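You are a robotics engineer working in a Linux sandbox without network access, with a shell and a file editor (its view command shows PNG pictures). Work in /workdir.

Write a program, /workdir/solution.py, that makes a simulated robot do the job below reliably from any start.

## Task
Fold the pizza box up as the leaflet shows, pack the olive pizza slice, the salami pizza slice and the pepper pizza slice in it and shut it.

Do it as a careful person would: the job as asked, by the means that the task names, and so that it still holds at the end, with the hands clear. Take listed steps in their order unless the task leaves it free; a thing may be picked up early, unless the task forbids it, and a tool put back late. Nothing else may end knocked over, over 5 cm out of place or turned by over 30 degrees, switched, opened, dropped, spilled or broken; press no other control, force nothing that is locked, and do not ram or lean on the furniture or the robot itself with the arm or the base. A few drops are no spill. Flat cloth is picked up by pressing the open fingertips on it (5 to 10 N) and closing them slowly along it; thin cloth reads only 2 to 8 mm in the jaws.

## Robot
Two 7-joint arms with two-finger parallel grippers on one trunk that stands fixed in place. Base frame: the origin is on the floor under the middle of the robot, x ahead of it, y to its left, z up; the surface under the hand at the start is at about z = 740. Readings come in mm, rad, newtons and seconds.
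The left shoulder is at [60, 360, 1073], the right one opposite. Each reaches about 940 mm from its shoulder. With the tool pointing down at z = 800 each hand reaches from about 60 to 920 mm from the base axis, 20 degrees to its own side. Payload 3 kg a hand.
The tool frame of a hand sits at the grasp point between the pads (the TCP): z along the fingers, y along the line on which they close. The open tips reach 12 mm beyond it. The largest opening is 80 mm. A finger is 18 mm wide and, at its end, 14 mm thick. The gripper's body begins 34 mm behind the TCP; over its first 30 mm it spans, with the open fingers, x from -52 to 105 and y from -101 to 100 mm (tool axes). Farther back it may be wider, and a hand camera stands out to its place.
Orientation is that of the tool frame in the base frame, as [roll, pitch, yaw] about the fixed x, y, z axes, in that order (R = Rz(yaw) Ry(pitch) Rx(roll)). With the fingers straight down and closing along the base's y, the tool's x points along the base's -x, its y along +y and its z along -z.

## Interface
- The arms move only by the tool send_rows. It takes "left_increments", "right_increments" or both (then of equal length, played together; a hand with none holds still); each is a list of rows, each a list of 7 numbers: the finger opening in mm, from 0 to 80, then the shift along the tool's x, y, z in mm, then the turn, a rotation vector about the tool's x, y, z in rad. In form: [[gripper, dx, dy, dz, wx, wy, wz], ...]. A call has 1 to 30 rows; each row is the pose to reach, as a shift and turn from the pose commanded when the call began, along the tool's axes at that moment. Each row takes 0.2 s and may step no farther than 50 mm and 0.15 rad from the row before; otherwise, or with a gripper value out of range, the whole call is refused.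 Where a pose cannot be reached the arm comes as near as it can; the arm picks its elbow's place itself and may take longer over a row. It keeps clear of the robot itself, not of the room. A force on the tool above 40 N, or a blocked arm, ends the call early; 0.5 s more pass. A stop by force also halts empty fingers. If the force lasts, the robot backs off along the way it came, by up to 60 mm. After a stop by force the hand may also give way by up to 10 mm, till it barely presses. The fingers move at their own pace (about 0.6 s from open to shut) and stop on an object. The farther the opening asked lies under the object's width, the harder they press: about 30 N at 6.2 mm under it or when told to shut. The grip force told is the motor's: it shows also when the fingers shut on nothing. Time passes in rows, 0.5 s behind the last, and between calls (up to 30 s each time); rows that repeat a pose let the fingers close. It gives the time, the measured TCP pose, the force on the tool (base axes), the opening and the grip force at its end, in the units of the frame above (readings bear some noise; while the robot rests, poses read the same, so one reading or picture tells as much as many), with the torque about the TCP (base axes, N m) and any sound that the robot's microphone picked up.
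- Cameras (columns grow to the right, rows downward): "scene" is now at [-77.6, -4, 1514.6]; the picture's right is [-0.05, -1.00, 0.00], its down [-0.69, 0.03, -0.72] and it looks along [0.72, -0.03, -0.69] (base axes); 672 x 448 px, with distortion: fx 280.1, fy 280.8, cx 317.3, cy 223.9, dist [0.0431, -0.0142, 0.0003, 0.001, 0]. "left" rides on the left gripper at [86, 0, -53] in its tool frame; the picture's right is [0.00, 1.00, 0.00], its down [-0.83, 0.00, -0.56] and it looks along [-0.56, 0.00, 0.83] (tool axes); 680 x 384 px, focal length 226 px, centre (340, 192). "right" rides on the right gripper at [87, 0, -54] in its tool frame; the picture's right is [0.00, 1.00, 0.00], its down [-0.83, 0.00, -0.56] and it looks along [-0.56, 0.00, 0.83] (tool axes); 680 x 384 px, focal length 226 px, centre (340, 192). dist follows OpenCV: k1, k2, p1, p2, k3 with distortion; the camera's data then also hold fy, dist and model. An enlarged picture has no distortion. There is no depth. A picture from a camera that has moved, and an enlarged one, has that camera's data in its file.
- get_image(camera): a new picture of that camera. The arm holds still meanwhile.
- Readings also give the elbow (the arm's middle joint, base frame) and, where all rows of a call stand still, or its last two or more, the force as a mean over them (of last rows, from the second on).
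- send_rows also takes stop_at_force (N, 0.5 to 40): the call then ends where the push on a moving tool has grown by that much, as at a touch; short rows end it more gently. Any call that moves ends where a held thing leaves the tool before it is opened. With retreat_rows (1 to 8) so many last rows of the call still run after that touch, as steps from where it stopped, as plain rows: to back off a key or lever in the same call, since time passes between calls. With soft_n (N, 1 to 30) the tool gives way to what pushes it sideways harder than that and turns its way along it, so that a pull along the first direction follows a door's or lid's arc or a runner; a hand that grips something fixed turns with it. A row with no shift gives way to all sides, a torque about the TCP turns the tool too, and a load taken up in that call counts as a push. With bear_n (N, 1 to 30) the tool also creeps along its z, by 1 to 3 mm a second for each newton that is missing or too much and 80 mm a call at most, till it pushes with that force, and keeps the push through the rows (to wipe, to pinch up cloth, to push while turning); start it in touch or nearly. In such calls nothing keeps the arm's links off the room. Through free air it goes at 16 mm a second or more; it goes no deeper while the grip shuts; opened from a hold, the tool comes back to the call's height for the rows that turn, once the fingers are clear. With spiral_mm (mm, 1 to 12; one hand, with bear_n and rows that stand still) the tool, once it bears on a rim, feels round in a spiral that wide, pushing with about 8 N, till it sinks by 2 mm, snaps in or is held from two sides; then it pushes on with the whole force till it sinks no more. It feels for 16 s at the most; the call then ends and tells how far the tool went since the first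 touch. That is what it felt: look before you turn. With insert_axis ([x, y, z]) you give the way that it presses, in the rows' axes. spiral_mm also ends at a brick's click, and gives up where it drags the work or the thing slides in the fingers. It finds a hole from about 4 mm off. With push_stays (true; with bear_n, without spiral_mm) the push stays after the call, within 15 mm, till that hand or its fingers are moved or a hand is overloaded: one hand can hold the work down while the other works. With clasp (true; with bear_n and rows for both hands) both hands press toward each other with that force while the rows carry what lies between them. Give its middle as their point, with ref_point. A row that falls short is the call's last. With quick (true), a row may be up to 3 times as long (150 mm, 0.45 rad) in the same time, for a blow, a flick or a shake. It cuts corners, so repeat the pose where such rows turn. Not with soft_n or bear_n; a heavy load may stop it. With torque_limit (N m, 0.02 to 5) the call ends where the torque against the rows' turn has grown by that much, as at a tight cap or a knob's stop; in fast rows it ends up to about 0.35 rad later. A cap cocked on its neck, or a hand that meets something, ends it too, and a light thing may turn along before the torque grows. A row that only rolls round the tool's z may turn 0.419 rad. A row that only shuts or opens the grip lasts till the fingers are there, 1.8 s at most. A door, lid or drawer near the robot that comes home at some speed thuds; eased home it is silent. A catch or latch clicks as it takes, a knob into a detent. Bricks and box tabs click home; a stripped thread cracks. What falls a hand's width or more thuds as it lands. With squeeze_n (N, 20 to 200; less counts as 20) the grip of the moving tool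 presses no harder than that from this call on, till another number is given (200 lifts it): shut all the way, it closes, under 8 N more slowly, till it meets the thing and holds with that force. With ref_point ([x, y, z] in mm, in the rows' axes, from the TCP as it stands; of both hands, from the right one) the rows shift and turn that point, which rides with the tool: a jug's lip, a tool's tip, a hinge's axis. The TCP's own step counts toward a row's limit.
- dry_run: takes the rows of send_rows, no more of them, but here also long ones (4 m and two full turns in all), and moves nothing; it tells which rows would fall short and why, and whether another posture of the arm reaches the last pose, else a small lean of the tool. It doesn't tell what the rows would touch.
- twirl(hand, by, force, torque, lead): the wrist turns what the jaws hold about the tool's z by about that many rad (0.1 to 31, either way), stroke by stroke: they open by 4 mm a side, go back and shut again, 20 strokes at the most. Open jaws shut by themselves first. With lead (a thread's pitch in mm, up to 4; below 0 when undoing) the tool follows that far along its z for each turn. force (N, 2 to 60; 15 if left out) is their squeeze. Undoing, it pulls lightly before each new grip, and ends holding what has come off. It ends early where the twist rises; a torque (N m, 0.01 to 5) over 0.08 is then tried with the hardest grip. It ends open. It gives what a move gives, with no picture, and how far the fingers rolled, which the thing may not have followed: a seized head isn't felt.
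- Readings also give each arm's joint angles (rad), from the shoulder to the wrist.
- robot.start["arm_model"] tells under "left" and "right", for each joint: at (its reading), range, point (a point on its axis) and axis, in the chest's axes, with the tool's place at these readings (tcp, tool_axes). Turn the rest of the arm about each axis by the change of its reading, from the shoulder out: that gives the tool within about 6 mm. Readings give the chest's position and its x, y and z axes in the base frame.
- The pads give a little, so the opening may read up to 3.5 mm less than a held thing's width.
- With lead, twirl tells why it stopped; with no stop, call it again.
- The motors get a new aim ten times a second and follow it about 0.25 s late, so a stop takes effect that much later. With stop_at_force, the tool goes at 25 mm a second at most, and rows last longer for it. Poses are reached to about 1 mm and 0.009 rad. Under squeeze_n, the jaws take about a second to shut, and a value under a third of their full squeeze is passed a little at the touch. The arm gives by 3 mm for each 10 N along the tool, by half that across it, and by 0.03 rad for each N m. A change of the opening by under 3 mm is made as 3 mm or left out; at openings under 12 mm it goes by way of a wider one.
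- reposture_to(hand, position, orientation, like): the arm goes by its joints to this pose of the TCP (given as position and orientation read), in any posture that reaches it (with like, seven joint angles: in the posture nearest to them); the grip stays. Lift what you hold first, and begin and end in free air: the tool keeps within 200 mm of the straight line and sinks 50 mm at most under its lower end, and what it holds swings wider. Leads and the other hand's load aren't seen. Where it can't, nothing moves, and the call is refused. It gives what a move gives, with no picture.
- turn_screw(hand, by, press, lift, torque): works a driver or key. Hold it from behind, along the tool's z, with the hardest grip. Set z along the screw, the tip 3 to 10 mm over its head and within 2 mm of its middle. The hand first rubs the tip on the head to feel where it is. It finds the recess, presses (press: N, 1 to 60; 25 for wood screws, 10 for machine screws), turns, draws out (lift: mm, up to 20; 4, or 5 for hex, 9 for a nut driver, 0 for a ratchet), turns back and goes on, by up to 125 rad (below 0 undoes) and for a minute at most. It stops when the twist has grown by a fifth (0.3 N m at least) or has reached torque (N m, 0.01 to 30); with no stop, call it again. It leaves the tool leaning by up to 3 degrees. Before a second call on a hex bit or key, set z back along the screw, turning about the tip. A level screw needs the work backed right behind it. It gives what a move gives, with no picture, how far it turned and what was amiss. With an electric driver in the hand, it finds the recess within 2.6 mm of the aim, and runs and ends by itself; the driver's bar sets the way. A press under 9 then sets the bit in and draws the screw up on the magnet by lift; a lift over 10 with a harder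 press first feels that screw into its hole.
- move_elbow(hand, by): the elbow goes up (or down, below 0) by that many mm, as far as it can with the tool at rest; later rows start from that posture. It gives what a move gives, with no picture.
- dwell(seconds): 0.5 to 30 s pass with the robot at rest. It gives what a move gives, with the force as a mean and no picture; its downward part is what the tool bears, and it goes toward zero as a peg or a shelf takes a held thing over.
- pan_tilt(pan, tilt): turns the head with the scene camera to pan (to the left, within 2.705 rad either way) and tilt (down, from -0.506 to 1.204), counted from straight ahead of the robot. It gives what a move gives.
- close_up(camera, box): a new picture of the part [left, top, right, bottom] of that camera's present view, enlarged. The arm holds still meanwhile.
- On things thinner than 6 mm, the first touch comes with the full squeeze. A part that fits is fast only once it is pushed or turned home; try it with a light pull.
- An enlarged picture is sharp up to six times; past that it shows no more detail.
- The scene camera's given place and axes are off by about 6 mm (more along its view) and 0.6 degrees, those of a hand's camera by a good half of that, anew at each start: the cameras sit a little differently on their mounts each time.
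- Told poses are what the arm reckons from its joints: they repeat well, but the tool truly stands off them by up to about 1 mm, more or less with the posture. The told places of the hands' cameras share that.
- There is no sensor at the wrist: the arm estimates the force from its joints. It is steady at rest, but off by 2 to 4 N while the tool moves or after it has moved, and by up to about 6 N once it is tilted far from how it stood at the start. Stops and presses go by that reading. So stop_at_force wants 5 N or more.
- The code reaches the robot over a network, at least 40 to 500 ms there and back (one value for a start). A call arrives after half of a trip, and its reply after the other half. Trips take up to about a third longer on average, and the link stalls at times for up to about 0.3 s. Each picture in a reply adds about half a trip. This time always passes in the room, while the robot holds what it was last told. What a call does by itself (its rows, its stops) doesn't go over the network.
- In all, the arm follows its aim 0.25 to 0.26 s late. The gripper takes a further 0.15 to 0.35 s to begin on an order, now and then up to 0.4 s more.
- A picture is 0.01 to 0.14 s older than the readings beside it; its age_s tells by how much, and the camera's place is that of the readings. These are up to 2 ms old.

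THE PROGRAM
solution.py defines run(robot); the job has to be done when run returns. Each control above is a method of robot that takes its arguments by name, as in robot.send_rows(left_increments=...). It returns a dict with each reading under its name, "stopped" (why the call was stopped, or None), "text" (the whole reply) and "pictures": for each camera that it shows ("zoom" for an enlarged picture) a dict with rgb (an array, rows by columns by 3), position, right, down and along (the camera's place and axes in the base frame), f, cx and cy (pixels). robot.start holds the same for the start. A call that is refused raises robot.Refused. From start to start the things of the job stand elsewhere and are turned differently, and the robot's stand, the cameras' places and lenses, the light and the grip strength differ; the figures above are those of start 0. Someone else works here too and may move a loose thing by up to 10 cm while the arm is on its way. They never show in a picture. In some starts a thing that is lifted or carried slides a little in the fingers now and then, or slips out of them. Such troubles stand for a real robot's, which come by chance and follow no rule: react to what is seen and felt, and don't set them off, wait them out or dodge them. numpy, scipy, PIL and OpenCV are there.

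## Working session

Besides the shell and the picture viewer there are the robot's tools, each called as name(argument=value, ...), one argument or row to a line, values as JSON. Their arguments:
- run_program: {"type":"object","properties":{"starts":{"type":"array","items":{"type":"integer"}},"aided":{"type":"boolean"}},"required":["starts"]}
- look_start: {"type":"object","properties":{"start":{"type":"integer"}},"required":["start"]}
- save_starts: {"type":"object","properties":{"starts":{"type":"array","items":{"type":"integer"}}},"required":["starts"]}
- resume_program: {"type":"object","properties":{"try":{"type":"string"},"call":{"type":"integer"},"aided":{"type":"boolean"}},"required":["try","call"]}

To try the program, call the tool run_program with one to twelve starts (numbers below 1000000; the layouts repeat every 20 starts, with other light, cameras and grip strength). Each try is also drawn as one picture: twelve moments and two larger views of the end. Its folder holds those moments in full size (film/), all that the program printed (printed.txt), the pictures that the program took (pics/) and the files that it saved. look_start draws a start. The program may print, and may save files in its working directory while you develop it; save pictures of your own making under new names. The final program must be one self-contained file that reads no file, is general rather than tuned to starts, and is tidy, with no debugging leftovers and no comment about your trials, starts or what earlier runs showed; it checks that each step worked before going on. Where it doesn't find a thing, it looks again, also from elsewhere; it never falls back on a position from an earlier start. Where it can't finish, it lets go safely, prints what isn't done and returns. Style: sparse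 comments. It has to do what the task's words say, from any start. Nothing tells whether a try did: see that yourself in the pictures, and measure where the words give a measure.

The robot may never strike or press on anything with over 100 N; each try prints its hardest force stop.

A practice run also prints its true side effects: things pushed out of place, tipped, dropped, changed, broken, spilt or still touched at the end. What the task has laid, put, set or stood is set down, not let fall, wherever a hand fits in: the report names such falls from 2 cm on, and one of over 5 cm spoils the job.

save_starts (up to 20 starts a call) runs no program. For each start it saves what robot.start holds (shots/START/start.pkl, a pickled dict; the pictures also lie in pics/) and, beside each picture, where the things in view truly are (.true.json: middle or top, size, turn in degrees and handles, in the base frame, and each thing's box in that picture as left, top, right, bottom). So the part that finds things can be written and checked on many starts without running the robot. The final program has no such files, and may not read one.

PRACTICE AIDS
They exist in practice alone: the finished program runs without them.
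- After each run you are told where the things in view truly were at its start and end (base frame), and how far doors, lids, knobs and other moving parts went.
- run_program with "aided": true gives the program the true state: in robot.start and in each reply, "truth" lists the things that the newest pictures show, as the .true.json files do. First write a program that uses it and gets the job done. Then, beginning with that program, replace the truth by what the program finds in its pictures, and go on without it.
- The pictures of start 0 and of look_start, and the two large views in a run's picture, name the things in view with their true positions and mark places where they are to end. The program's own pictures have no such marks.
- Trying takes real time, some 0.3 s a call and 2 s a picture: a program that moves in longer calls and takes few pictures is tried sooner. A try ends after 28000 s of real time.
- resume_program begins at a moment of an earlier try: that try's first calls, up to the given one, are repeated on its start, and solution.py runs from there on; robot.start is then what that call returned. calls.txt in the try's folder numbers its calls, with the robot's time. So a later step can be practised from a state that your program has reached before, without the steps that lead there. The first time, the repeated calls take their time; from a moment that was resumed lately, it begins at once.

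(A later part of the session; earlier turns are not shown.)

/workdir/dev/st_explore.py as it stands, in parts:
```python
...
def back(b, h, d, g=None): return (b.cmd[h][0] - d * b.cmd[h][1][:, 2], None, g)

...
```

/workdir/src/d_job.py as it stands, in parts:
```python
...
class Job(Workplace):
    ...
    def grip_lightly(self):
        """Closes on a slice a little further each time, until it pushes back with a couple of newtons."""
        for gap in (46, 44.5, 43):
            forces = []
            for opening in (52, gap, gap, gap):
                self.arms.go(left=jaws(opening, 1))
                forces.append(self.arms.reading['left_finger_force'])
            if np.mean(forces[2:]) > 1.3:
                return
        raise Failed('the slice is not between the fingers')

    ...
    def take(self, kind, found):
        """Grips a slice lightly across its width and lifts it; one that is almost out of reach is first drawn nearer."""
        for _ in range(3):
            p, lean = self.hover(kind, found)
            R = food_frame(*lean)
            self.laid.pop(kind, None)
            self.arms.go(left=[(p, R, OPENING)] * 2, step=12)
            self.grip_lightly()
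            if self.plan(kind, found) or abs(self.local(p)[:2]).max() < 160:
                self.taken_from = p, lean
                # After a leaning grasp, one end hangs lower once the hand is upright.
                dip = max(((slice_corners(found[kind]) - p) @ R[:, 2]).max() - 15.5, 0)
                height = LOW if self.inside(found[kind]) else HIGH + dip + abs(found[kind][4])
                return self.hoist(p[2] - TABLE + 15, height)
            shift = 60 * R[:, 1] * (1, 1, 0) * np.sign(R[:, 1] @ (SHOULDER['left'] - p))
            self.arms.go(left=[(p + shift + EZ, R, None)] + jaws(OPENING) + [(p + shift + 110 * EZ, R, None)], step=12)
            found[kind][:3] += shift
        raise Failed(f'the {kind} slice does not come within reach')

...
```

```bash
cd /workdir && sed -n '/^\[23[3-9]\]/,/^\[30[0-9]\]/p' runs/092_start30707/log.txt | cut -c1-170 | head -75; grep -n "OOR" runs/092_start*/log.txt | cut -c1-200
```

```text
[233]   mv [('l', 5, ([740.4, 178.2, 760.5]), ([-1.1,  0.9,  1.2]), 59.7, 0.1)] 509.5
[234]   mv [('l', 1, ([740.4, 178.2, 760.6]), ([-0.9,  1.2,  1.2]), 51.5, 0.0)] 510.7
[235]   mv [('l', 1, ([740.4, 178.3, 760.6]), ([-0.8,  1.2,  1.2]), 46.0, 1.5)] 512.0
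[235]    stop: stopped in row 1 (left hand): the held thing left the tool; the commanded pose is now the 
[236]   mv [('l', 1, ([740.4, 178.3, 760.6]), ([-1. ,  1.1,  1.3]), 46.0, 1.4)] 512.8
[237]   mv [('l', 1, ([740.4, 178.2, 760.6]), ([-1. ,  1.2,  1.3]), 46.0, 1.1)] 513.7
[238]   mv [('l', 1, ([740.4, 178.2, 760.6]), ([-1. ,  1.2,  1.8]), 46.0, 0.9)] 514.5
[239]   mv [('l', 1, ([740.2, 178.2, 759.6]), ([-1. ,  0.7,  1.4]), 51.9, 0.1)] 515.8
[240]   mv [('l', 1, ([740.4, 178.2, 760.1]), ([-0.9,  0.8,  1.6]), 37.8, 8.4)] 517.3
[240]    stop: stopped in row 1 (left hand): the held thing left the tool; the commanded pose is now the 
[241]   mv [('l', 1, ([740.3, 178.2, 759.8]), ([-1. ,  0.6,  1.4]), 44.9, 0.6)] 518.2
[242]   mv [('l', 1, ([740.3, 178.2, 759.8]), ([-1.1,  0.6,  1.2]), 44.9, 0.1)] 519.7
[243]   mv [('l', 1, ([740.3, 178.3, 759.8]), ([-1.1,  0.6,  1.4]), 44.9, 1.5)] 521.3
[244]   mv [('l', 1, ([740.3, 178.3, 759.8]), ([-1.1,  0.5,  1.4]), 51.9, 0.1)] 522.5
[245]   mv [('l', 1, ([740.3, 178.3, 759.9]), ([-1. ,  0.7,  1.6]), 43.7, 2.3)] 523.8
[246]   mv [('l', 1, ([740.3, 178.3, 760. ]), ([-0.9,  0.7,  1.7]), 43.3, 1.0)] 524.6
[247]   mv [('l', 1, ([740.3, 178.3, 760. ]), ([-0.9,  0.8,  1.8]), 43.3, 1.6)] 525.5
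[248] FAIL1 n=248 ([659.0, -43.0, 741.0], 90.0, 0) [('o', ([ -7., -59.,  12.]), 90.0, 0), ('s', ([40., 30., 12.]), -180.0, 0), ('p', ([-224.,   79.,   13.]), 125.0, 0)]
[249]   mv [('l', 9, ([740.1, 178.4, 829.4]), ([-0.8, -0.1,  1.5]), 65.5, 0.0)] 528.7
[250]   mv [('l', 3, ([740.1, 178. , 929.9]), ([-1.2,  0.4,  0.4]), 65.5, 0.0)] 530.1
[254] L29 attempt (661,-44,-90) d=(2.0,-1.0,0.1) tilt=0 ok=0.83 n=3 front=90 top=88 inner=91 back=24 lid=15/13 flap=103/100 sn=89/89 wn=49/51 enF=90 enB=90/89 sf=90/89 wf
[256] L30 pack (662,-44,-90) d=(2.5,-1.3,0.1) tilt=0 ok=0.77 n=1 front=90 top=88 inner=91 back=25 lid=15/13 flap=103/100 sn=89/89 wn=50/51 enF=90 enB=90/89 sf=90/89 wf=51
[257] S21 slices p[ 1.1 -1.5 -2.4]0 [0. 0.]/0
[258] S22 slices o[ 1.6 -0.7 -1.4]1 [0. 0.]/0 s[ 0.7 -1.5 -1.4]1 [0. 0.]/0
[259]   mv [('l', 11, ([741.1, 178.2, 870.7]), ([0.2, 1.6, 0.6]), 59.7, 0.0)] 544.9
[260] S23 hover p[ 0.2 -1.  -2.4]-0 [0. 0.]/0
[260] S24 hover p[ 0.3 -0.8 -2.4]-0 [0. 0.]/0
[261]   mv [('l', 2, ([740.3, 178.8, 805.6]), ([-1.3,  0.9,  1.8]), 59.7, 0.2)] 546.3
[262] S25 hover p[ 0.7 -1.7 -2.4]-0 [0. 0.]/0
[262] S26 hover p[ 0.6 -1.6 -2.4]-0 [0. 0.]/0
[263]   mv [('l', 5, ([740.3, 178.7, 760.1]), ([-0.8, -1.4,  0.6]), 59.7, 0.0)] 548.3
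[264]   mv [('l', 1, ([740.2, 178.7, 760.1]), ([-0.9, -1.5,  0.7]), 51.5, 0.2)] 549.5
[265]   mv [('l', 1, ([740.3, 178.7, 760. ]), ([-0.8, -1.4,  0.7]), 45.6, 0.5)] 550.8
[266]   mv [('l', 1, ([740.2, 178.7, 760. ]), ([-0.7, -1.4,  0.7]), 45.6, 0.5)] 551.6
[267]   mv [('l', 1, ([740.2, 178.7, 760. ]), ([-0.9, -1.4,  0.6]), 46.0, 1.4)] 552.5
[268]   mv [('l', 1, ([740.2, 178.7, 760. ]), ([-0.8, -1.6,  0.8]), 51.9, 0.0)] 553.5
[269]   mv [('l', 1, ([740.3, 178.6, 760.3]), ([-1.4, -1.6,  2.2]), 39.4, 11.6)] 554.6
[270]   mv [('l', 1, ([740.3, 178.6, 760.2]), ([-0.9, -1.4,  0.6]), 44.9, 0.1)] 555.4
[271]   mv [('l', 1, ([740.3, 178.6, 760.3]), ([-1. , -1.4,  0.8]), 44.9, 0.1)] 556.8
[272]   mv [('l', 1, ([740.3, 178.6, 760.2]), ([-0.8, -1.4,  0.5]), 51.9, 0.0)] 557.7
[273]   mv [('l', 1, ([740.3, 178.7, 760.3]), ([-0.8, -1.4,  0.8]), 43.7, 1.8)] 558.9
[274]   mv [('l', 1, ([740.3, 178.7, 760.3]), ([-0.6, -1.2,  0.9]), 43.7, 2.3)] 559.8
[275]   mv [('l', 1, ([740.3, 178.7, 760.3]), ([-0.6, -1.1,  1.1]), 43.3, 1.4)] 560.6
[276]   mv [('l', 5, ([740.3, 178.4, 824. ]), ([0.2, 0.2, 0.3]), 44.1, 2.7)] 562.3
[277]   mv [('l', 6, ([685.6, 120.8, 824. ]), ([-1.4,  0.4,  0.9]), 44.1, 3.0)] 564.1
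[278]   mv [('l', 6, ([686.5, -20.6, 802.9]), ([-0.8,  1.3,  0.5]), 43.7, 2.5)] 566.1
[279] width1.00 3
[281]   mv [('l', 16, ([691.3,  -4.2, 802.3]), ([-1.6, -0.4,  0.4]), 43.7, 2.4)] 570.4
[283] L31 lay (662,-44,-90) d=(2.8,-1.4,0.1) tilt=0 ok=0.84 n=2 front=90/89 top=88/90 inner=91/89 back=26/26 lid=13 flap=103 sn=89/89 wn=50 enF=90/90 enB=90/89 sf=90/89 w
[284] width0.00 14
[284] lay (-40, 30, 90)
[285] FAIL2 n=285 ([659.0, -43.0, 741.0], 90.0, 0) [('o', ([ -7., -59.,  12.]), 90.0, 0), ('s', ([40., 30., 12.]), -180.0, 0), ('p', ([-40.,  29.,  12.]), 180.0, 0)]
[286]   mv [('l', 9, ([691.1,  -3.9, 872. ]), ([-0.1, -0.1,  0.2]), 65.9, 0.2)] 578.6
[287]   mv [('l', 3, ([691.1,  -3.8, 971.7]), ([-0.8, -0.4, -0.2]), 65.9, 0.0)] 579.9
[291] L32 attempt (661,-44,-90) d=(2.0,-1.1,0.2) tilt=0 ok=0.85 n=3 front=90 top=88 inner=91 back=24 lid=16/13 flap=103/100 sn=89/89 wn=48/51 enF=90 enB=90/89 sf=90/89 wf
[293] L33 pack (662,-44,-90) d=(2.7,-1.3,0.1) tilt=0 ok=0.79 n=1 front=90 top=88 inner=91 back=24 lid=15/13 flap=103/100 sn=89/89 wn=49/51 enF=90 enB=90/89 sf=90/89 wf=50
[294] S27 slices
[295] S28 slices o[ 1.9 -0.6 -1.4]0 [0. 0.]/0 s[ 1.  -1.5 -1.4]1 [0. 0.]/0 p[ 1.2 -1.5 -1.4]0 [0. 0.]/0
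[296]   mv [('l', 13, ([691.7,  -5.4, 870.8]), ([-1. ,  0.2,  0.4]), 59.7, 0.1)] 596.9
[297] S29 hover s[ 0.7 -1.3 -1.4]0 [0. 0.]/0 p[ 0.8 -1.5 -1.4]-0 [0. 0.]/0
[297] S30 hover s[ 0.8 -1.2 -1.4]0 [0. 0.]/0 p[ 0.8 -1.5 -1.4]-0 [0. 0.]/0
[298]   mv [('l', 2, ([691.8,  -5.6, 806.4]), ([-0.8,  0.4,  1.4]), 59.7, 0.1)] 598.3
[299] S31 hover s[ 1.2 -0.8 -1.4]-0 [0. 0.]/0 p[ 1.  -0.9 -1.4]-0 [0. 0.]/0
[299] S32 hover p[ 0.9 -1.  -1.4]0 [0. 0.]/0 s[ 1.3 -0.8 -1.4]-0 [0. 0.]/0
[300]   mv [('l', 5, ([692.1,  -4.8, 761.4]), ([-1.3,  0.6, -0.3]), 59.7, 0.1)] 600.8
```

```bash
cd /workdir && cat > /tmp/grips.py <<'E'
import glob, re
for run in sorted(glob.glob('/workdir/runs/0[6-9]*')):
    if run[14:17] < '066': continue
    try: L = open(run + '/log.txt').read().split('\n')
    except FileNotFoundError: continue
    seq, out = [], []
    for l in L:
        m = re.match(r"\[\d+\]   mv \[\('l', (\d+), \(\[(.*?)\]\), \(\[.*?\]\), ([\d.]+), ([\d.]+)\)\] ", l)
        if 'left the tool' in l and seq: seq[-1] += '!'
        if not m: continue
        n, z, g, f = int(m[1]), float(m[2].split(',')[2]), float(m[3]), float(m[4])
        if n == 1 and 34 < g < 53 and (seq or g > 50): seq.append('|' if g > 50 else f'{f}' + (f'@{g}' if f > 4 else ''))
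        elif seq:
            if len(seq) > 2: out.append(' '.join(seq) + f' >{f}')
            seq = []
    if out: print(run[14:].replace('start', ''), ' ;; '.join(out))
E
python3 /tmp/grips.py | cut -c1-330
```

```text
068_1 | 2.6! 2.3 >2.8 ;; | 1.5! 0.6 >0.8
068_15 | 1.2! 0.8 >1.2 ;; | 1.8! 1.7 >0.7
068_3 | 1.1! 1.7 >3.3
071_124 | 3.2 2.6 2.8 >3.3 ;; | 0.6 1.1 0.9 | 1.1 1.1 1.1 | 1.9 2.2 2.4 >2.1 ;; | 0.7 1.0! 0.9 0.3 | 1.7 1.2! 1.8 1.1 >1.9
071_146 | 2.4 2.6 2.6 >2.6 ;; | 1.2 1.4 1.5 >3.5 ;; | 1.6 2.7 2.6 >3.4
071_168 | 2.8 3.2 3.0 >3.4 ;; | 2.5 2.9 2.5 >3.2 ;; | 2.0 2.3 2.2 >3.4
071_189 | 1.5 2.0 3.0 >2.9 ;; | 1.7 1.5 1.7 >1.8 ;; | 1.4! 1.3 0.9 1.7 | 1.5! 1.6 2.0 1.3 >1.4
071_210 | 0.7 1.2 1.1 | 1.8 1.0 0.6 | 2.6 1.4 1.9 >1.7 ;; | 1.1 0.8 0.3 | 2.1 1.5 1.4 >1.5 ;; | 2.1 1.8 1.9 >3.8
071_231 | 1.1 2.4 2.8 >4.0 ;; | 3.0 3.8 3.5 >2.5 ;; | 1.9 1.1 0.8 | 1.2! 2.1 2.1 1.3 >1.4
072_312 | 1.2 1.0 0.3 | 1.1 2.2 1.3 >1.2 ;; | 1.0 1.0 1.3 | 2.8 2.6 3.1 >3.2 ;; | 1.1! 2.1 3.0 2.5 >3.0
072_333 | 3.4 3.4 3.6 >2.9 ;; | 2.7 2.8 2.4 >3.4 ;; | 2.3 3.4 3.0 >3.0
072_354 | 0.6 1.4 0.3 | 2.6 1.1 2.1 >3.5 ;; | 2.3! 2.6 3.7 2.1 >2.3 ;; | 0.5! 0.9 0.8 0.3 | 9.2@38.0! 1.6 2.1 2.0 >3.4
072_376 | 3.1 2.5 3.4 >3.0 ;; | 1.4! 1.5 1.1 1.2 | 2.4! 0.9 2.4 2.3 >2.4 ;; | 3.4 3.4 3.6 >3.6
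072_399 | 1.6 1.5! 1.8 0.8 | 1.6 1.5! 2.0 1.7 >0.8 ;; | 3.5 2.6 3.8 >3.2 ;; | 1.7! 2.4 2.3 3.0 >2.7
072_407 | 0.9! 1.2 1.5 0.9 | 1.2 1.9! 1.4 1.7 >1.9 ;; | 1.7 1.5 1.3 >2.9 ;; | 2.6! 3.4 2.9 3.0 >2.4
076_312 | 1.6! 1.5 1.5 1.4 >2.8
077_312 | 1.4 2.5 2.5 >2.6 ;; | 1.2 1.0 1.6 | 9.4@38.0! 1.8 0.7 0.8 | 1.2 2.4 2.0 >3.5 ;; | 3.0 3.1 2.2 >2.5
078_312 | 0.6 1.7 1.4 >2.9 ;; | 2.7 2.8 2.9 >3.5 ;; | 1.1 1.7 1.1 >4.3 ;; | 1.4 1.3 1.9 >3.1 ;; | 1.0! 1.0 0.5 0.4 | 2.1! 1.9 2.0 2.1 >2.0 ;; | 1.0! 0.8 0.9 0.5 | 1.2 1.2! 1.1 1.1 | 2.1 1.9 1.9 >1.5
079_312 | 1.5 3.1 3.0 >3.0 ;; | 2.0 1.4! 1.8 1.6 >0.8 ;; | 1.7 1.4 1.3 >1.8 ;; | 1.3 0.8 1.4 | 1.8! 2.2 1.5 1.5 >3.2 ;; | 1.8 1.7 2.0 >1.6
080_312 | 1.4 1.1 1.6 >2.4
081_312 | 1.0 1.4 0.6 | 2.2 1.9 2.8 >2.9
082_10909 | 1.4! 1.0 2.7 2.2 >1.4 ;; | 1.4 1.6 1.1 >3.6 ;; | 2.6 2.9 3.0 >2.9
082_12010 | 0.6 1.1 1.2 | 0.7! 1.3 1.4 0.9 | 2.3 2.1! 2.4 2.3 >2.3 ;; | 1.3 0.9 1.8 >1.5 ;; | 3.2 2.9 3.6 >3.6
082_13111 | 3.3 3.5 3.0 >3.1 ;; | 0.7 1.6 0.7 | 1.8 1.2 2.6 >3.2 ;; | 1.3 0.3 0.9 | 14.5@41.0! 2.3 1.3! 2.1 1.5 >0.9
082_7606 | 2.7 2.1 3.0 >3.5 ;; | 2.5 3.6 3.1 >3.5 ;; | 1.3 1.9 1.6 >1.4
082_8707 | 0.9! 0.9 0.8 1.1 | 1.5 1.1! 1.3 1.6 >1.9 ;; | 0.8 1.2 0.7 | 1.8! 1.6 1.2 1.7 >1.4 ;; | 1.3 0.9 2.3 >2.7
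082_9808 | 3.2 3.0 2.4 >2.8 ;; | 2.1 3.2 3.0 >2.5 ;; | 0.8 2.5 2.1 >1.8 ;; | 8.2@38.6! 3.0 2.7 2.8 >3.5
083_9808 | 2.1 2.1 2.5 >2.6 ;; | 2.4 3.5 2.7 >3.4 ;; | 2.1 2.2 1.5 >1.2
084_312 | 1.8 1.9 2.4 >3.3 ;; | 0.8 0.8 1.4 | 1.0 1.4! 1.0 1.3 | 2.3 1.6! 2.4 1.6 >1.6 ;; | 2.4 1.9 1.1 >1.5 ;; | 1.3! 0.9 1.1 0.9 | 1.7! 1.0 1.0 1.5 | 2.1 2.0 2.1 >1.5
085_413 | 2.0 3.3 3.1 >2.8 ;; | 2.5! 3.5 3.6 3.3 >3.7 ;; | 1.4 1.7 3.2 >3.7
085_415 | 0.7 0.5! 0.9 0.8 | 1.7 1.5! 1.7 1.3 >1.3 ;; | 2.4 2.7 3.1 >3.5 ;; | 3.3 2.3 2.6 >3.3
092_28505 | 2.1 1.7 0.9 | 1.8! 1.5 1.9! 2.2 2.8 >0.7 ;; | 3.0 2.7 3.0 >2.8 ;; | 1.0! 1.0 1.4 1.1 | 2.4! 2.0 1.7 2.2 >0.0 ;; | 2.1 3.9 3.4 >3.3
092_30707 | 1.0 0.8! 0.5 0.7 | 2.1 1.7! 1.4 1.8 >0.9 ;; | 0.9 0.1 1.6 | 2.0 1.5 3.2 >3.2 ;; | 1.5! 1.4 1.1 0.9 | 8.4@37.8! 0.6 0.1 1.5 | 2.3 1.0 1.6 >0.0 ;; | 0.5 0.5 1.4 | 11.6@39.4 0.1 0.1 | 1.8 2.3 1.4 >2.7 ;; | 1.7 1.3 0.9 | 1.6 1.3 1.6 >1.1
```

```bash
cd /workdir && python3 - <<'E'
def sub(path, old, new):
    s = open(path).read(); assert s.count(old) == 1, (path, old, s.count(old)); open(path, 'w').write(s.replace(old, new))
sub('src/d_job.py', '''until it pushes back with a couple of newtons."""
        for gap in (46, 44.5, 43):
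''', '''until it is felt to push back."""
        for gap, enough in ((46, 1.05), (44.5, .6), (43, .5)):
''')
sub('src/d_job.py', 'if np.mean(forces[2:]) > 1.3:', 'if np.mean(forces[1:]) > enough:')
E
python3 dev/build.py "pack:+" 1 092_start30707 fold_wings && sed -i 's/HIGH + dip + abs/HIGH + abs/' solution.py && grep -n "HIGH + " solution.py
```

```text
/workdir/runs/092_start30707 {'survey': '18', 'fold_near_side': '33', 'fold_far_side': '50', 'fold_front_ears': '75', 'raise_front': '85', 'roll_front': '102', 'fold_back_ears': '127', 'raise_lid': '142', 'fold_flap': '150', 'fold_wings': '164', 'pack': '324', 'lower_lid': '337', 'shut': '347'}
1225:                height = LOW if self.inside(found[kind]) else HIGH + abs(found[kind][4])
1287:            self.hoist(HIGH + 35)
```

resume_program(
  try="092_start30707",
  call=164,
  aided=true,
)

```text
start 30707: the program ran to its end; ended at 651 s after 127 calls; force stops 0; side effects: none; picture: runs/093_start30707/film.png
truly, at the start (base frame, mm): pizza box middle [659.0, -110.0, 741.0], turned -162.0 degrees; olive pizza slice middle [881.0, 267.0, 753.0], turned 119.0 degrees; pizza box inside top [659.0, -112.0, 743.0], turned -162.0 degrees; salami pizza slice middle [810.0, 222.0, 753.0], turned 122.0 degrees; pepper pizza slice middle [739.0, 177.0, 753.0], turned 125.0 degrees; pizza box back wall middle [700.0, -236.0, 741.0], turned to -0.0 degrees (shut 90.0, open 0.0); pizza box right back ear middle [580.0, -275.0, 741.0], turned to 0.0 degrees (shut 90.0, open 0.0); pizza box right side middle [538.0, -150.0, 741.0], turned to 0.0 degrees (shut 90.0, open 0.0); pizza box left back ear middle [821.0, -195.0, 741.0], turned to 0.0 degrees (shut 90.0, open 0.0); pizza box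 lid middle [740.0, -356.0, 741.0], turned to 0.0 degrees (shut 90.0, open 0.0); pizza box left side middle [779.0, -70.0, 741.0], turned to 0.0 degrees (shut 90.0, open 0.0); pizza box right lid wing middle [630.0, -397.0, 741.0], turned to 0.0 degrees (shut 90.0, open 0.0); pizza box left lid wing middle [853.0, -323.0, 741.0], turned to 0.0 degrees (shut 90.0, open 0.0); pizza box front wall middle [617.0, 15.0, 741.0], turned to -0.0 degrees (shut 90.0, open 0.0); pizza box inner wall middle [599.0, 70.0, 741.0], turned to 0.0 degrees (shut 90.0, open 0.0); pizza box right front ear middle [496.0, -25.0, 741.0], turned to -0.0 degrees (shut 90.0, open 0.0)
truly, at the end (base frame, mm): pizza box middle [689.0, -45.0, 741.0], turned 90.0 degrees; olive pizza slice middle [633.0, -39.0, 752.0], turned 90.0 degrees; salami pizza slice middle [725.0, -86.0, 752.0], turned -180.0 degrees; pepper pizza slice middle [723.0, -6.0, 752.0], turned -179.0 degrees; pizza box right back ear middle [585.0, 28.0, 767.0], turned to 90.0 degrees (shut 90.0, open 0.0); tea towel middle [382.0, 700.0, 853.0], its own corners [[496.0, 867.0, 851.0], [491.0, 865.0, 853.0], [493.0, 858.0, 854.0], [492.0, 853.0, 856.0]], 26% lying open
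truly, parts that move: pizza box back wall turns from 90 (shut) to 0 (open) degrees: -0 at the start, -3.7 to 90.4 on the way, 90.4 at the end; pizza box right back ear turns from 90 (shut) to 0 (open) degrees: 0 at the start, 0 to 151.1 on the way, 90 at the end; pizza box right side turns from 90 (shut) to 0 (open) degrees: 0 at the start, 0 to 89.6 on the way, 89.2 at the end; pizza box left back ear turns from 90 (shut) to 0 (open) degrees: 0 at the start, -32.7 to 151.4 on the way, 90 at the end; pizza box lid turns from 90 (shut) to 0 (open) degrees: 0 at the start, -2 to 89.6 on the way, 89.6 at the end; pizza box left side turns from 90 (shut) to 0 (open) degrees: 0 at the start, 0 to 149.9 on the way, 89.2 at the end; pizza box right lid wing turns from 90 (shut) to 0 (open) degrees: 0 at the start, 0 to 95.6 on the way, 87.8 at the end; pizza box left lid wing turns from 90 (shut) to 0 (open) degrees: 0 at the start, 0 to 95.1 on the way, 87.8 at the end
L2 enter d=(1.6,-0.4,-0.0) tilt=0 ok=0.83 moved=143
== shut t=651 n=127
```

```bash
cd /workdir && python3 dev/build.py final && cp solution.py bak/final094.py && rm -rf bak/src094 && cp -r src bak/src094 && diff bak/final088.py solution.py; awk 'length>125' solution.py | wc -l; grep -n "probe\|pickle\|open(" solution.py; python3 -m pyflakes solution.py 2>&1 | head; md5sum solution.py
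```

```text
591c591
<         """Returns True when the path was played to its end; a stop is a failure unless may_stop."""
---
>         """Goes on after rows that fall a little short; any other stop is a failure unless may_stop."""
593c593
<         poses = self.fill(paths, step, turn)
---
>         poses, shortfalls = self.fill(paths, step, turn), 0
599c599,601
<             row = int(re.search(r'row (\d+)|$', stop).group(1) or 1) if stop else len(part)
---
>             short = dict(re.findall(r'(left|right) hand out of reach(.*)', self.reading['text']))
>             cause = stop or ''.join(short.values())
>             row = int(re.search(r'row (\d+)|$', cause).group(1) or 1) if cause else len(part)
601d602
<             short = [h for h in paths if h + ' hand out of reach' in self.reading['text']]
603c604,605
<             for hand in paths if stop else short if miss > 1.5 else ():
---
>             shortfalls += bool(short)
>             for hand in paths if stop else short:
605,608c607
<             if stop and 'left the tool' in stop:
<                 rest = part[row:] + poses or part[-1:]
<                 poses = self.fill({h: [pose[h] for pose in rest] for h in paths}, step, turn)
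<             elif stop or miss > 5:
---
>             if stop and 'left the tool' not in stop or miss > 5 or shortfalls > 12:
610c609
<                     return False
---
>                     return
612c611,613
<         return True
---
>             rest = part[row:] + poses or part[-1:] * bool(stop)
>             if cause and rest:
>                 poses = self.fill({h: [pose[h] for pose in rest] for h in paths}, step, turn)
615c616
<         return self.go(**{hand: path}, **options)
---
>         self.go(**{hand: path}, **options)
1035a1037
>         self.wall_rest = 89
1054d1055
<         self.wall_rest = 89
1155,1156c1156,1157
<         """Closes on a slice a little further each time, until it pushes back with a couple of newtons."""
<         for gap in (46, 44.5, 43):
---
>         """Closes on a slice a little further each time, until it is felt to push back."""
>         for gap, enough in ((46, 1.05), (44.5, .6), (43, .5)):
1161c1162
<             if np.mean(forces[2:]) > 1.3:
---
>             if np.mean(forces[1:]) > enough:
1213c1214,1217
<                 return self.hoist(p[2] - TABLE + 15, LOW if self.inside(found[kind]) else HIGH + abs(found[kind][4]))
---
>                 # After a leaning grasp, one end hangs lower once the hand is upright.
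>                 dip = max(((slice_corners(found[kind]) - p) @ R[:, 2]).max() - 15.5, 0)
>                 height = LOW if self.inside(found[kind]) else HIGH + dip + abs(found[kind][4])
>                 return self.hoist(p[2] - TABLE + 15, height)
1264c1268
<             carry(*place)
---
>             return agreement([self.close_up()], self.state)[0] > .62 or self.look(cameras=['left']) < 10
1267,1272c1271,1277
<             enter()
<             shift, slide = self.look(cameras=['left']), self.slide()
<             if shift < 10:
<                 self.set_down(vec(*(self.spot(*place)[:3] - slide)[:2], TABLE + 21))
<                 return self.hoist(150)
<             self.hoist(HIGH)
---
>             if enter():
>                 carry(*place)
>                 shift, slide = self.look(cameras=['left']), self.slide()
>                 if shift < 10:
>                     self.set_down(vec(*(self.spot(*place)[:3] - slide)[:2], TABLE + 21))
>                     return self.hoist(150)
>             self.hoist(HIGH + 35)
1390c1395
<     ('roll and lock the inner wall', Job.roll_front, {'front': 5, 'inner': 8}, FRONTS),
---
>     ('roll and lock the inner wall', Job.roll_front, {'front': 5, 'inner': 8, NEAR: 16, FAR: 3}, FRONTS),
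0
python3.13: No module named pyflakes
a7b518644dcedaf3c3dc46b595128f8f  solution.py
```

View /workdir/runs/093_start30707/film.png

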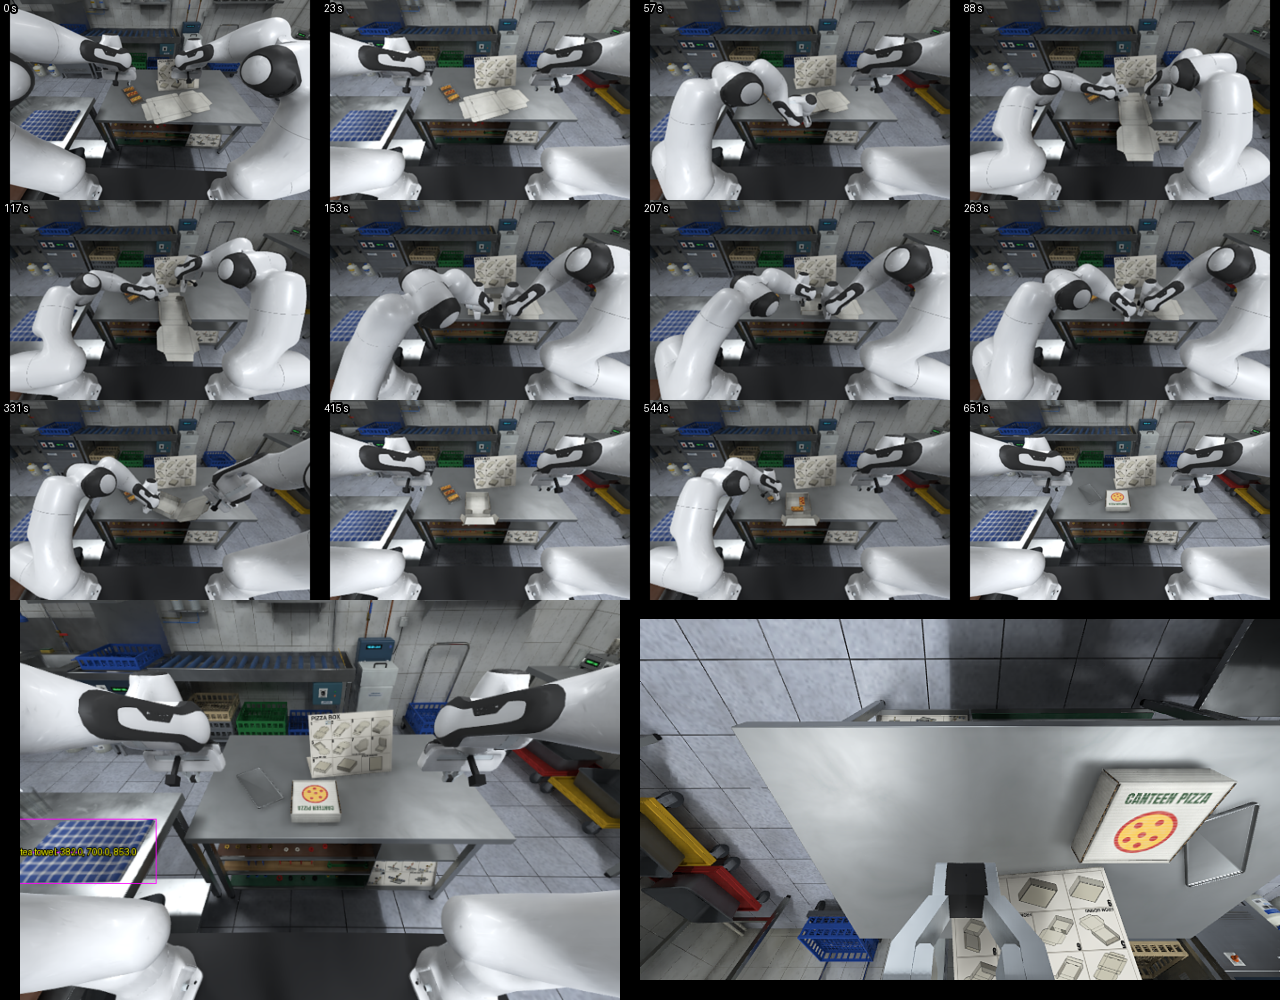

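run_program(
  starts=[40005,41107,42210,43311,44402,45515],
)

```text
start 40005: the program ran to its end; ended at 637 s after 267 calls; force stops 0; side effects: none; picture: runs/094_start40005/film.png
truly, at the start (base frame, mm): pizza box middle [653.0, 34.0, 741.0], turned -174.0 degrees; olive pizza slice middle [787.0, 383.0, 753.0], turned -137.0 degrees; pizza box inside top [654.0, 32.0, 743.0], turned -174.0 degrees; salami pizza slice middle [848.0, 325.0, 753.0], turned -134.0 degrees; pepper pizza slice middle [909.0, 267.0, 753.0], turned -131.0 degrees; pizza box lid middle [680.0, -224.0, 741.0], turned to 0.0 degrees (shut 90.0, open 0.0); pizza box back wall middle [667.0, -97.0, 741.0], turned to -0.0 degrees (shut 90.0, open 0.0); pizza box right lid wing middle [564.0, -239.0, 741.0], turned to 0.0 degrees (shut 90.0, open 0.0); pizza box right back ear middle [541.0, -110.0, 741.0], turned to 0.0 degrees (shut 90.0, open 0.0); pizza box inner wall middle [634.0, 223.0, 741.0], turned to 0.0 degrees (shut 90.0, open 0.0); pizza box wall top middle [637.0, 194.0, 741.0], turned to -0.0 degrees (shut 90.0, open 0.0); pizza box left lid wing middle [797.0, -215.0, 741.0], turned to 0.0 degrees (shut 90.0, open 0.0); pizza box left back ear middle [793.0, -84.0, 741.0], turned to 0.0 degrees (shut 90.0, open 0.0); pizza box right front ear middle [513.0, 153.0, 741.0], turned to -0.0 degrees (shut 90.0, open 0.0); pizza box front wall middle [640.0, 166.0, 741.0], turned to -0.0 degrees (shut 90.0, open 0.0); pizza box lid flap middle [693.0, -346.0, 741.0], turned to 0.0 degrees (shut 90.0, open 0.0)
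truly, at the end (base frame, mm): pizza box middle [690.0, -44.0, 741.0], turned 91.0 degrees; olive pizza slice middle [630.0, -45.0, 752.0], turned 91.0 degrees; pizza box inside top [688.0, -44.0, 743.0], turned 91.0 degrees; salami pizza slice middle [723.0, -85.0, 752.0], turned 1.0 degrees; pepper pizza slice middle [722.0, -5.0, 752.0], turned 1.0 degrees; pizza box right back ear middle [585.0, 28.0, 767.0], turned to 90.0 degrees (shut 90.0, open 0.0); pizza box right lid wing middle [687.0, 54.0, 772.0], turned to 87.8 degrees (shut 90.0, open 0.0)
truly, parts that move: pizza box lid turns from 90 (shut) to 0 (open) degrees: 0 at the start, -2.1 to 89.6 on the way, 89.6 at the end; pizza box back wall turns from 90 (shut) to 0 (open) degrees: -0 at the start, -4 to 90.5 on the way, 90.5 at the end; pizza box right lid wing turns from 90 (shut) to 0 (open) degrees: 0 at the start, 0 to 94.9 on the way, 87.8 at the end; pizza box right back ear turns from 90 (shut) to 0 (open) degrees: 0 at the start, 0 to 151 on the way, 90 at the end; pizza box inner wall turns from 90 (shut) to 0 (open) degrees: 0 at the start, 0 to 105.1 on the way, 90.8 at the end; pizza box wall top turns from 90 (shut) to 0 (open) degrees: -0 at the start, -0 to 97.1 on the way, 88.4 at the end; pizza box left lid wing turns from 90 (shut) to 0 (open) degrees: 0 at the start, 0 to 95.6 on the way, 87.8 at the end; pizza box left back ear turns from 90 (shut) to 0 (open) degrees: 0 at the start, -32.5 to 150.8 on the way, 90.1 at the end
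The box is folded, packed and shut.

start 41107: the program ran to its end; ended at 678 s after 265 calls; force stops 0; side effects: none; picture: runs/094_start41107/film.png
truly, at the start (base frame, mm): pizza box middle [659.0, -110.0, 741.0], turned -162.0 degrees; olive pizza slice middle [881.0, 267.0, 753.0], turned 119.0 degrees; pizza box inside top [659.0, -112.0, 743.0], turned -162.0 degrees; salami pizza slice middle [810.0, 222.0, 753.0], turned 122.0 degrees; pepper pizza slice middle [739.0, 177.0, 753.0], turned 125.0 degrees; pizza box inner wall middle [599.0, 70.0, 741.0], turned to 0.0 degrees (shut 90.0, open 0.0); pizza box wall top middle [608.0, 43.0, 741.0], turned to -0.0 degrees (shut 90.0, open 0.0); pizza box right back ear middle [580.0, -275.0, 741.0], turned to 0.0 degrees (shut 90.0, open 0.0); pizza box back wall middle [700.0, -236.0, 741.0], turned to -0.0 degrees (shut 90.0, open 0.0); pizza box front wall middle [617.0, 15.0, 741.0], turned to -0.0 degrees (shut 90.0, open 0.0); pizza box right side middle [538.0, -150.0, 741.0], turned to 0.0 degrees (shut 90.0, open 0.0); pizza tray middle [810.0, 222.0, 745.0], turned 122.0 degrees; pizza box right lid wing middle [630.0, -397.0, 741.0], turned to 0.0 degrees (shut 90.0, open 0.0); pizza box left front ear middle [737.0, 55.0, 741.0], turned to -0.0 degrees (shut 90.0, open 0.0); pizza box lid middle [740.0, -356.0, 741.0], turned to 0.0 degrees (shut 90.0, open 0.0); pizza box right front ear middle [496.0, -25.0, 741.0], turned to -0.0 degrees (shut 90.0, open 0.0)
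truly, at the end (base frame, mm): pizza box middle [686.0, -43.0, 741.0], turned 91.0 degrees; olive pizza slice middle [628.0, -37.0, 752.0], turned 91.0 degrees; salami pizza slice middle [722.0, -84.0, 752.0], turned -179.0 degrees; pepper pizza slice middle [718.0, -3.0, 752.0], turned -179.0 degrees; pizza box right back ear middle [582.0, 29.0, 767.0], turned to 90.0 degrees (shut 90.0, open 0.0); tea towel middle [382.0, 700.0, 853.0], its own corners [[496.0, 867.0, 851.0], [491.0, 865.0, 853.0], [493.0, 858.0, 854.0], [492.0, 853.0, 856.0]], 26% lying open; pizza box right lid wing middle [684.0, 55.0, 772.0], turned to 87.8 degrees (shut 90.0, open 0.0); pizza box right side middle [685.0, 59.0, 767.0], turned to 89.2 degrees (shut 90.0, open 0.0)
truly, parts that move: pizza box inner wall turns from 90 (shut) to 0 (open) degrees: 0 at the start, 0 to 104.3 on the way, 90 at the end; pizza box wall top turns from 90 (shut) to 0 (open) degrees: -0 at the start, -0 to 96.5 on the way, 89.2 at the end; pizza box right back ear turns from 90 (shut) to 0 (open) degrees: 0 at the start, 0 to 151 on the way, 90 at the end; pizza box back wall turns from 90 (shut) to 0 (open) degrees: -0 at the start, -4 to 90.5 on the way, 90.5 at the end; pizza box front wall turns from 90 (shut) to 0 (open) degrees: -0 at the start, -1.1 to 90.6 on the way, 89.4 at the end; pizza box right side turns from 90 (shut) to 0 (open) degrees: 0 at the start, 0 to 90 on the way, 89.2 at the end; pizza box right lid wing turns from 90 (shut) to 0 (open) degrees: 0 at the start, 0 to 94 on the way, 87.8 at the end; pizza box left front ear turns from 90 (shut) to 0 (open) degrees: -0 at the start, -33.7 to 146.4 on the way, 89.6 at the end
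The box is folded, packed and shut.

start 42210: the program ran to its end; ended at 596 s after 262 calls; force stops 0; side effects: none; picture: runs/094_start42210/film.png
truly, at the start (base frame, mm): pizza box middle [692.0, -29.0, 741.0], turned 165.0 degrees; olive pizza slice middle [707.0, 477.0, 753.0], turned 167.0 degrees; pizza box inside top [691.0, -31.0, 743.0], turned 165.0 degrees; salami pizza slice middle [692.0, 395.0, 753.0], turned 170.0 degrees; pepper pizza slice middle [677.0, 312.0, 753.0], turned 173.0 degrees; pizza box back wall middle [657.0, -157.0, 741.0], turned to -0.0 degrees (shut 90.0, open 0.0); pizza box right back ear middle [535.0, -124.0, 741.0], turned to 0.0 degrees (shut 90.0, open 0.0); pizza box left back ear middle [780.0, -190.0, 741.0], turned to 0.0 degrees (shut 90.0, open 0.0); pizza box lid middle [624.0, -280.0, 741.0], turned to 0.0 degrees (shut 90.0, open 0.0); pizza box right side middle [569.0, 4.0, 741.0], turned to 0.0 degrees (shut 90.0, open 0.0); pizza box left side middle [814.0, -62.0, 741.0], turned to 0.0 degrees (shut 90.0, open 0.0); pizza box right lid wing middle [510.0, -253.0, 741.0], turned to 0.0 degrees (shut 90.0, open 0.0); pizza box left lid wing middle [737.0, -314.0, 741.0], turned to 0.0 degrees (shut 90.0, open 0.0); pizza tray middle [692.0, 395.0, 745.0], turned 170.0 degrees; pizza box front wall middle [726.0, 98.0, 741.0], turned to -0.0 degrees (shut 90.0, open 0.0); pizza box right front ear middle [604.0, 132.0, 741.0], turned to -0.0 degrees (shut 90.0, open 0.0)
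truly, at the end (base frame, mm): pizza box middle [689.0, -42.0, 741.0], turned 90.0 degrees; olive pizza slice middle [631.0, -43.0, 752.0], turned 90.0 degrees; salami pizza slice middle [721.0, -82.0, 752.0], turned -180.0 degrees; pepper pizza slice middle [723.0, -2.0, 752.0], turned -180.0 degrees; pizza tray middle [692.0, 395.0, 745.0], turned 170.0 degrees; pizza box right back ear middle [586.0, 31.0, 767.0], turned to 90.0 degrees (shut 90.0, open 0.0); pizza box right lid wing middle [688.0, 55.0, 772.0], turned to 87.8 degrees (shut 90.0, open 0.0)
truly, parts that move: pizza box back wall turns from 90 (shut) to 0 (open) degrees: -0 at the start, -3.6 to 90.5 on the way, 90.5 at the end; pizza box right back ear turns from 90 (shut) to 0 (open) degrees: 0 at the start, 0 to 150.8 on the way, 90 at the end; pizza box left back ear turns from 90 (shut) to 0 (open) degrees: 0 at the start, -32.7 to 151.1 on the way, 90 at the end; pizza box lid turns from 90 (shut) to 0 (open) degrees: 0 at the start, -2.1 to 89.9 on the way, 89.9 at the end; pizza box right side turns from 90 (shut) to 0 (open) degrees: 0 at the start, 0 to 89.8 on the way, 89.2 at the end; pizza box left side turns from 90 (shut) to 0 (open) degrees: 0 at the start, 0 to 149.9 on the way, 89.2 at the end; pizza box right lid wing turns from 90 (shut) to 0 (open) degrees: 0 at the start, 0 to 95.3 on the way, 87.8 at the end; pizza box left lid wing turns from 90 (shut) to 0 (open) degrees: 0 at the start, 0 to 93.5 on the way, 87.8 at the end
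The box is folded, packed and shut.

start 43311: the program ran to its end; ended at 642 s after 259 calls; force stops 0; side effects: none; picture: runs/094_start43311/film.png
truly, at the start (base frame, mm): pizza box middle [711.0, -108.0, 741.0], turned 179.0 degrees; olive pizza slice middle [753.0, 215.0, 753.0], turned 73.0 degrees; pizza box inside top [710.0, -109.0, 743.0], turned 179.0 degrees; salami pizza slice middle [671.0, 234.0, 753.0], turned 76.0 degrees; pepper pizza slice middle [589.0, 254.0, 753.0], turned 79.0 degrees; pizza box right back ear middle [580.0, -236.0, 741.0], turned to 0.0 degrees (shut 90.0, open 0.0); pizza box back wall middle [707.0, -240.0, 741.0], turned to -0.0 degrees (shut 90.0, open 0.0); pizza box right lid wing middle [587.0, -368.0, 741.0], turned to 0.0 degrees (shut 90.0, open 0.0); pizza box lid middle [704.0, -367.0, 741.0], turned to 0.0 degrees (shut 90.0, open 0.0); pizza box right side middle [583.0, -105.0, 741.0], turned to 0.0 degrees (shut 90.0, open 0.0); pizza box left back ear middle [834.0, -243.0, 741.0], turned to 0.0 degrees (shut 90.0, open 0.0); pizza box left lid wing middle [821.0, -373.0, 741.0], turned to 0.0 degrees (shut 90.0, open 0.0); pizza tray middle [671.0, 234.0, 745.0], turned 76.0 degrees; pizza box lid flap middle [701.0, -489.0, 741.0], turned to 0.0 degrees (shut 90.0, open 0.0); pizza box left side middle [838.0, -111.0, 741.0], turned to 0.0 degrees (shut 90.0, open 0.0); pizza box right front ear middle [587.0, 28.0, 741.0], turned to -0.0 degrees (shut 90.0, open 0.0)
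truly, at the end (base frame, mm): pizza box middle [688.0, -41.0, 741.0], turned 91.0 degrees; olive pizza slice middle [630.0, -44.0, 752.0], turned 91.0 degrees; salami pizza slice middle [722.0, -80.0, 752.0], turned -179.0 degrees; pepper pizza slice middle [719.0, 0.0, 752.0], turned -179.0 degrees; pizza tray middle [671.0, 234.0, 745.0], turned 76.0 degrees; pizza box right back ear middle [584.0, 31.0, 767.0], turned to 90.0 degrees (shut 90.0, open 0.0); tea towel middle [382.0, 700.0, 853.0], its own corners [[496.0, 867.0, 851.0], [491.0, 865.0, 853.0], [493.0, 858.0, 854.0], [492.0, 853.0, 856.0]], 26% lying open; pizza box right lid wing middle [686.0, 57.0, 772.0], turned to 87.8 degrees (shut 90.0, open 0.0); pizza box right side middle [687.0, 61.0, 767.0], turned to 89.2 degrees (shut 90.0, open 0.0)
truly, parts that move: pizza box right back ear turns from 90 (shut) to 0 (open) degrees: 0 at the start, 0 to 151.1 on the way, 90 at the end; pizza box back wall turns from 90 (shut) to 0 (open) degrees: -0 at the start, -3.6 to 90.4 on the way, 90.4 at the end; pizza box right lid wing turns from 90 (shut) to 0 (open) degrees: 0 at the start, 0 to 93.9 on the way, 87.8 at the end; pizza box lid turns from 90 (shut) to 0 (open) degrees: 0 at the start, -2 to 89.9 on the way, 89.9 at the end; pizza box right side turns from 90 (shut) to 0 (open) degrees: 0 at the start, 0 to 89.7 on the way, 89.2 at the end; pizza box left back ear turns from 90 (shut) to 0 (open) degrees: 0 at the start, -33.8 to 151.2 on the way, 90 at the end; pizza box left lid wing turns from 90 (shut) to 0 (open) degrees: 0 at the start, 0 to 95 on the way, 87.8 at the end; pizza box lid flap turns from 90 (shut) to 0 (open) degrees: 0 at the start, -0.3 to 172 on the way, 99.6 at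 the end
The box is folded, packed and shut.

start 44402: the program ran to its end; ended at 616 s after 274 calls; force stops 0; side effects: none; picture: runs/094_start44402/film.png
truly, at the start (base frame, mm): pizza box middle [661.0, -42.0, 741.0], turned 162.0 degrees; olive pizza slice middle [870.0, 466.0, 753.0], turned 146.0 degrees; pizza box inside top [661.0, -43.0, 743.0], turned 162.0 degrees; salami pizza slice middle [826.0, 394.0, 753.0], turned 149.0 degrees; pepper pizza slice middle [783.0, 323.0, 753.0], turned 152.0 degrees; pizza box right back ear middle [500.0, -128.0, 741.0], turned to 0.0 degrees (shut 90.0, open 0.0); pizza box back wall middle [620.0, -167.0, 741.0], turned to -0.0 degrees (shut 90.0, open 0.0); pizza box right side middle [540.0, -2.0, 741.0], turned to 0.0 degrees (shut 90.0, open 0.0); pizza box right lid wing middle [468.0, -255.0, 741.0], turned to 0.0 degrees (shut 90.0, open 0.0); pizza box lid middle [581.0, -288.0, 741.0], turned to -0.0 degrees (shut 90.0, open 0.0); pizza box left back ear middle [741.0, -206.0, 741.0], turned to 0.0 degrees (shut 90.0, open 0.0); pizza box right front ear middle [582.0, 124.0, 741.0], turned to -0.0 degrees (shut 90.0, open 0.0); pizza box left lid wing middle [691.0, -328.0, 741.0], turned to 0.0 degrees (shut 90.0, open 0.0); pizza box left side middle [782.0, -81.0, 741.0], turned to 0.0 degrees (shut 90.0, open 0.0); pizza box front wall middle [702.0, 84.0, 741.0], turned to -0.0 degrees (shut 90.0, open 0.0); pizza box lid flap middle [543.0, -405.0, 741.0], turned to 0.0 degrees (shut 90.0, open 0.0)
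truly, at the end (base frame, mm): pizza box middle [691.0, -46.0, 741.0], turned 91.0 degrees; olive pizza slice middle [634.0, -45.0, 752.0], turned 90.0 degrees; pizza box inside top [689.0, -46.0, 743.0], turned 91.0 degrees; salami pizza slice middle [724.0, -87.0, 752.0], turned -180.0 degrees; pepper pizza slice middle [726.0, -7.0, 752.0], turned -180.0 degrees; pizza box right back ear middle [587.0, 26.0, 767.0], turned to 90.0 degrees (shut 90.0, open 0.0)
truly, parts that move: pizza box right back ear turns from 90 (shut) to 0 (open) degrees: 0 at the start, 0 to 150.8 on the way, 90 at the end; pizza box back wall turns from 90 (shut) to 0 (open) degrees: -0 at the start, -3.8 to 90.5 on the way, 90.5 at the end; pizza box right side turns from 90 (shut) to 0 (open) degrees: 0 at the start, 0 to 90.1 on the way, 89.2 at the end; pizza box right lid wing turns from 90 (shut) to 0 (open) degrees: 0 at the start, 0 to 94.3 on the way, 87.8 at the end; pizza box lid turns from 90 (shut) to 0 (open) degrees: -0 at the start, -2.1 to 89.7 on the way, 89.7 at the end; pizza box left back ear turns from 90 (shut) to 0 (open) degrees: 0 at the start, -33 to 151.1 on the way, 90 at the end; pizza box right front ear turns from 90 (shut) to 0 (open) degrees: -0 at the start, -0.2 to 146.4 on the way, 89.6 at the end; pizza box left lid wing turns from 90 (shut) to 0 (open) degrees: 0 at the start, 0 to 93.6 on the way, 87.8 at the end
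The box is folded, packed and shut.

start 45515: the program ran to its end; ended at 560 s after 252 calls; force stops 0; side effects: none; picture: runs/094_start45515/film.png
truly, at the start (base frame, mm): pizza box middle [637.0, -24.0, 741.0], turned 180.0 degrees; olive pizza slice middle [870.0, 260.0, 753.0], turned 64.0 degrees; pizza box inside top [637.0, -26.0, 743.0], turned 180.0 degrees; salami pizza slice middle [792.0, 292.0, 753.0], turned 67.0 degrees; pepper pizza slice middle [715.0, 325.0, 753.0], turned 70.0 degrees; pizza box back wall middle [636.0, -157.0, 741.0], turned to -0.0 degrees (shut 90.0, open 0.0); pizza box left back ear middle [763.0, -156.0, 741.0], turned to 0.0 degrees (shut 90.0, open 0.0); pizza box right back ear middle [509.0, -156.0, 741.0], turned to 0.0 degrees (shut 90.0, open 0.0); pizza box lid middle [636.0, -284.0, 741.0], turned to 0.0 degrees (shut 90.0, open 0.0); pizza box left side middle [764.0, -25.0, 741.0], turned to 0.0 degrees (shut 90.0, open 0.0); pizza box right side middle [509.0, -24.0, 741.0], turned to -0.0 degrees (shut 90.0, open 0.0); pizza box right front ear middle [510.0, 108.0, 741.0], turned to -0.0 degrees (shut 90.0, open 0.0); pizza box left lid wing middle [753.0, -287.0, 741.0], turned to 0.0 degrees (shut 90.0, open 0.0); pizza box right lid wing middle [519.0, -287.0, 741.0], turned to 0.0 degrees (shut 90.0, open 0.0); pizza box inner wall middle [637.0, 165.0, 741.0], turned to 0.0 degrees (shut 90.0, open 0.0); pizza box wall top middle [637.0, 137.0, 741.0], turned to -0.0 degrees (shut 90.0, open 0.0)
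truly, at the end (base frame, mm): pizza box middle [688.0, -47.0, 741.0], turned 90.0 degrees; olive pizza slice middle [628.0, -50.0, 752.0], turned 90.0 degrees; salami pizza slice middle [717.0, -89.0, 752.0], turned 180.0 degrees; pepper pizza slice middle [720.0, -9.0, 752.0], turned 180.0 degrees; pizza box right back ear middle [585.0, 26.0, 767.0], turned to 90.0 degrees (shut 90.0, open 0.0); pizza tray middle [792.0, 292.0, 745.0], turned 67.0 degrees; pizza box left lid wing middle [687.0, -145.0, 772.0], turned to 87.8 degrees (shut 90.0, open 0.0); pizza box left side middle [688.0, -149.0, 767.0], turned to 89.2 degrees (shut 90.0, open 0.0)
truly, parts that move: pizza box back wall turns from 90 (shut) to 0 (open) degrees: -0 at the start, -3.8 to 90.5 on the way, 90.5 at the end; pizza box left back ear turns from 90 (shut) to 0 (open) degrees: 0 at the start, -32 to 151 on the way, 90 at the end; pizza box right back ear turns from 90 (shut) to 0 (open) degrees: 0 at the start, 0 to 150.6 on the way, 90 at the end; pizza box lid turns from 90 (shut) to 0 (open) degrees: 0 at the start, -2.1 to 89.7 on the way, 89.7 at the end; pizza box left side turns from 90 (shut) to 0 (open) degrees: 0 at the start, 0 to 149.7 on the way, 89.2 at the end; pizza box right side turns from 90 (shut) to 0 (open) degrees: -0 at the start, -0 to 90.1 on the way, 89.2 at the end; pizza box right front ear turns from 90 (shut) to 0 (open) degrees: -0 at the start, -0.4 to 145.9 on the way, 89.6 at the end; pizza box left lid wing turns from 90 (shut) to 0 (open) degrees: 0 at the start, 0 to 94.8 on the way, 87.8 at the end
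The box is folded, packed and shut.
```

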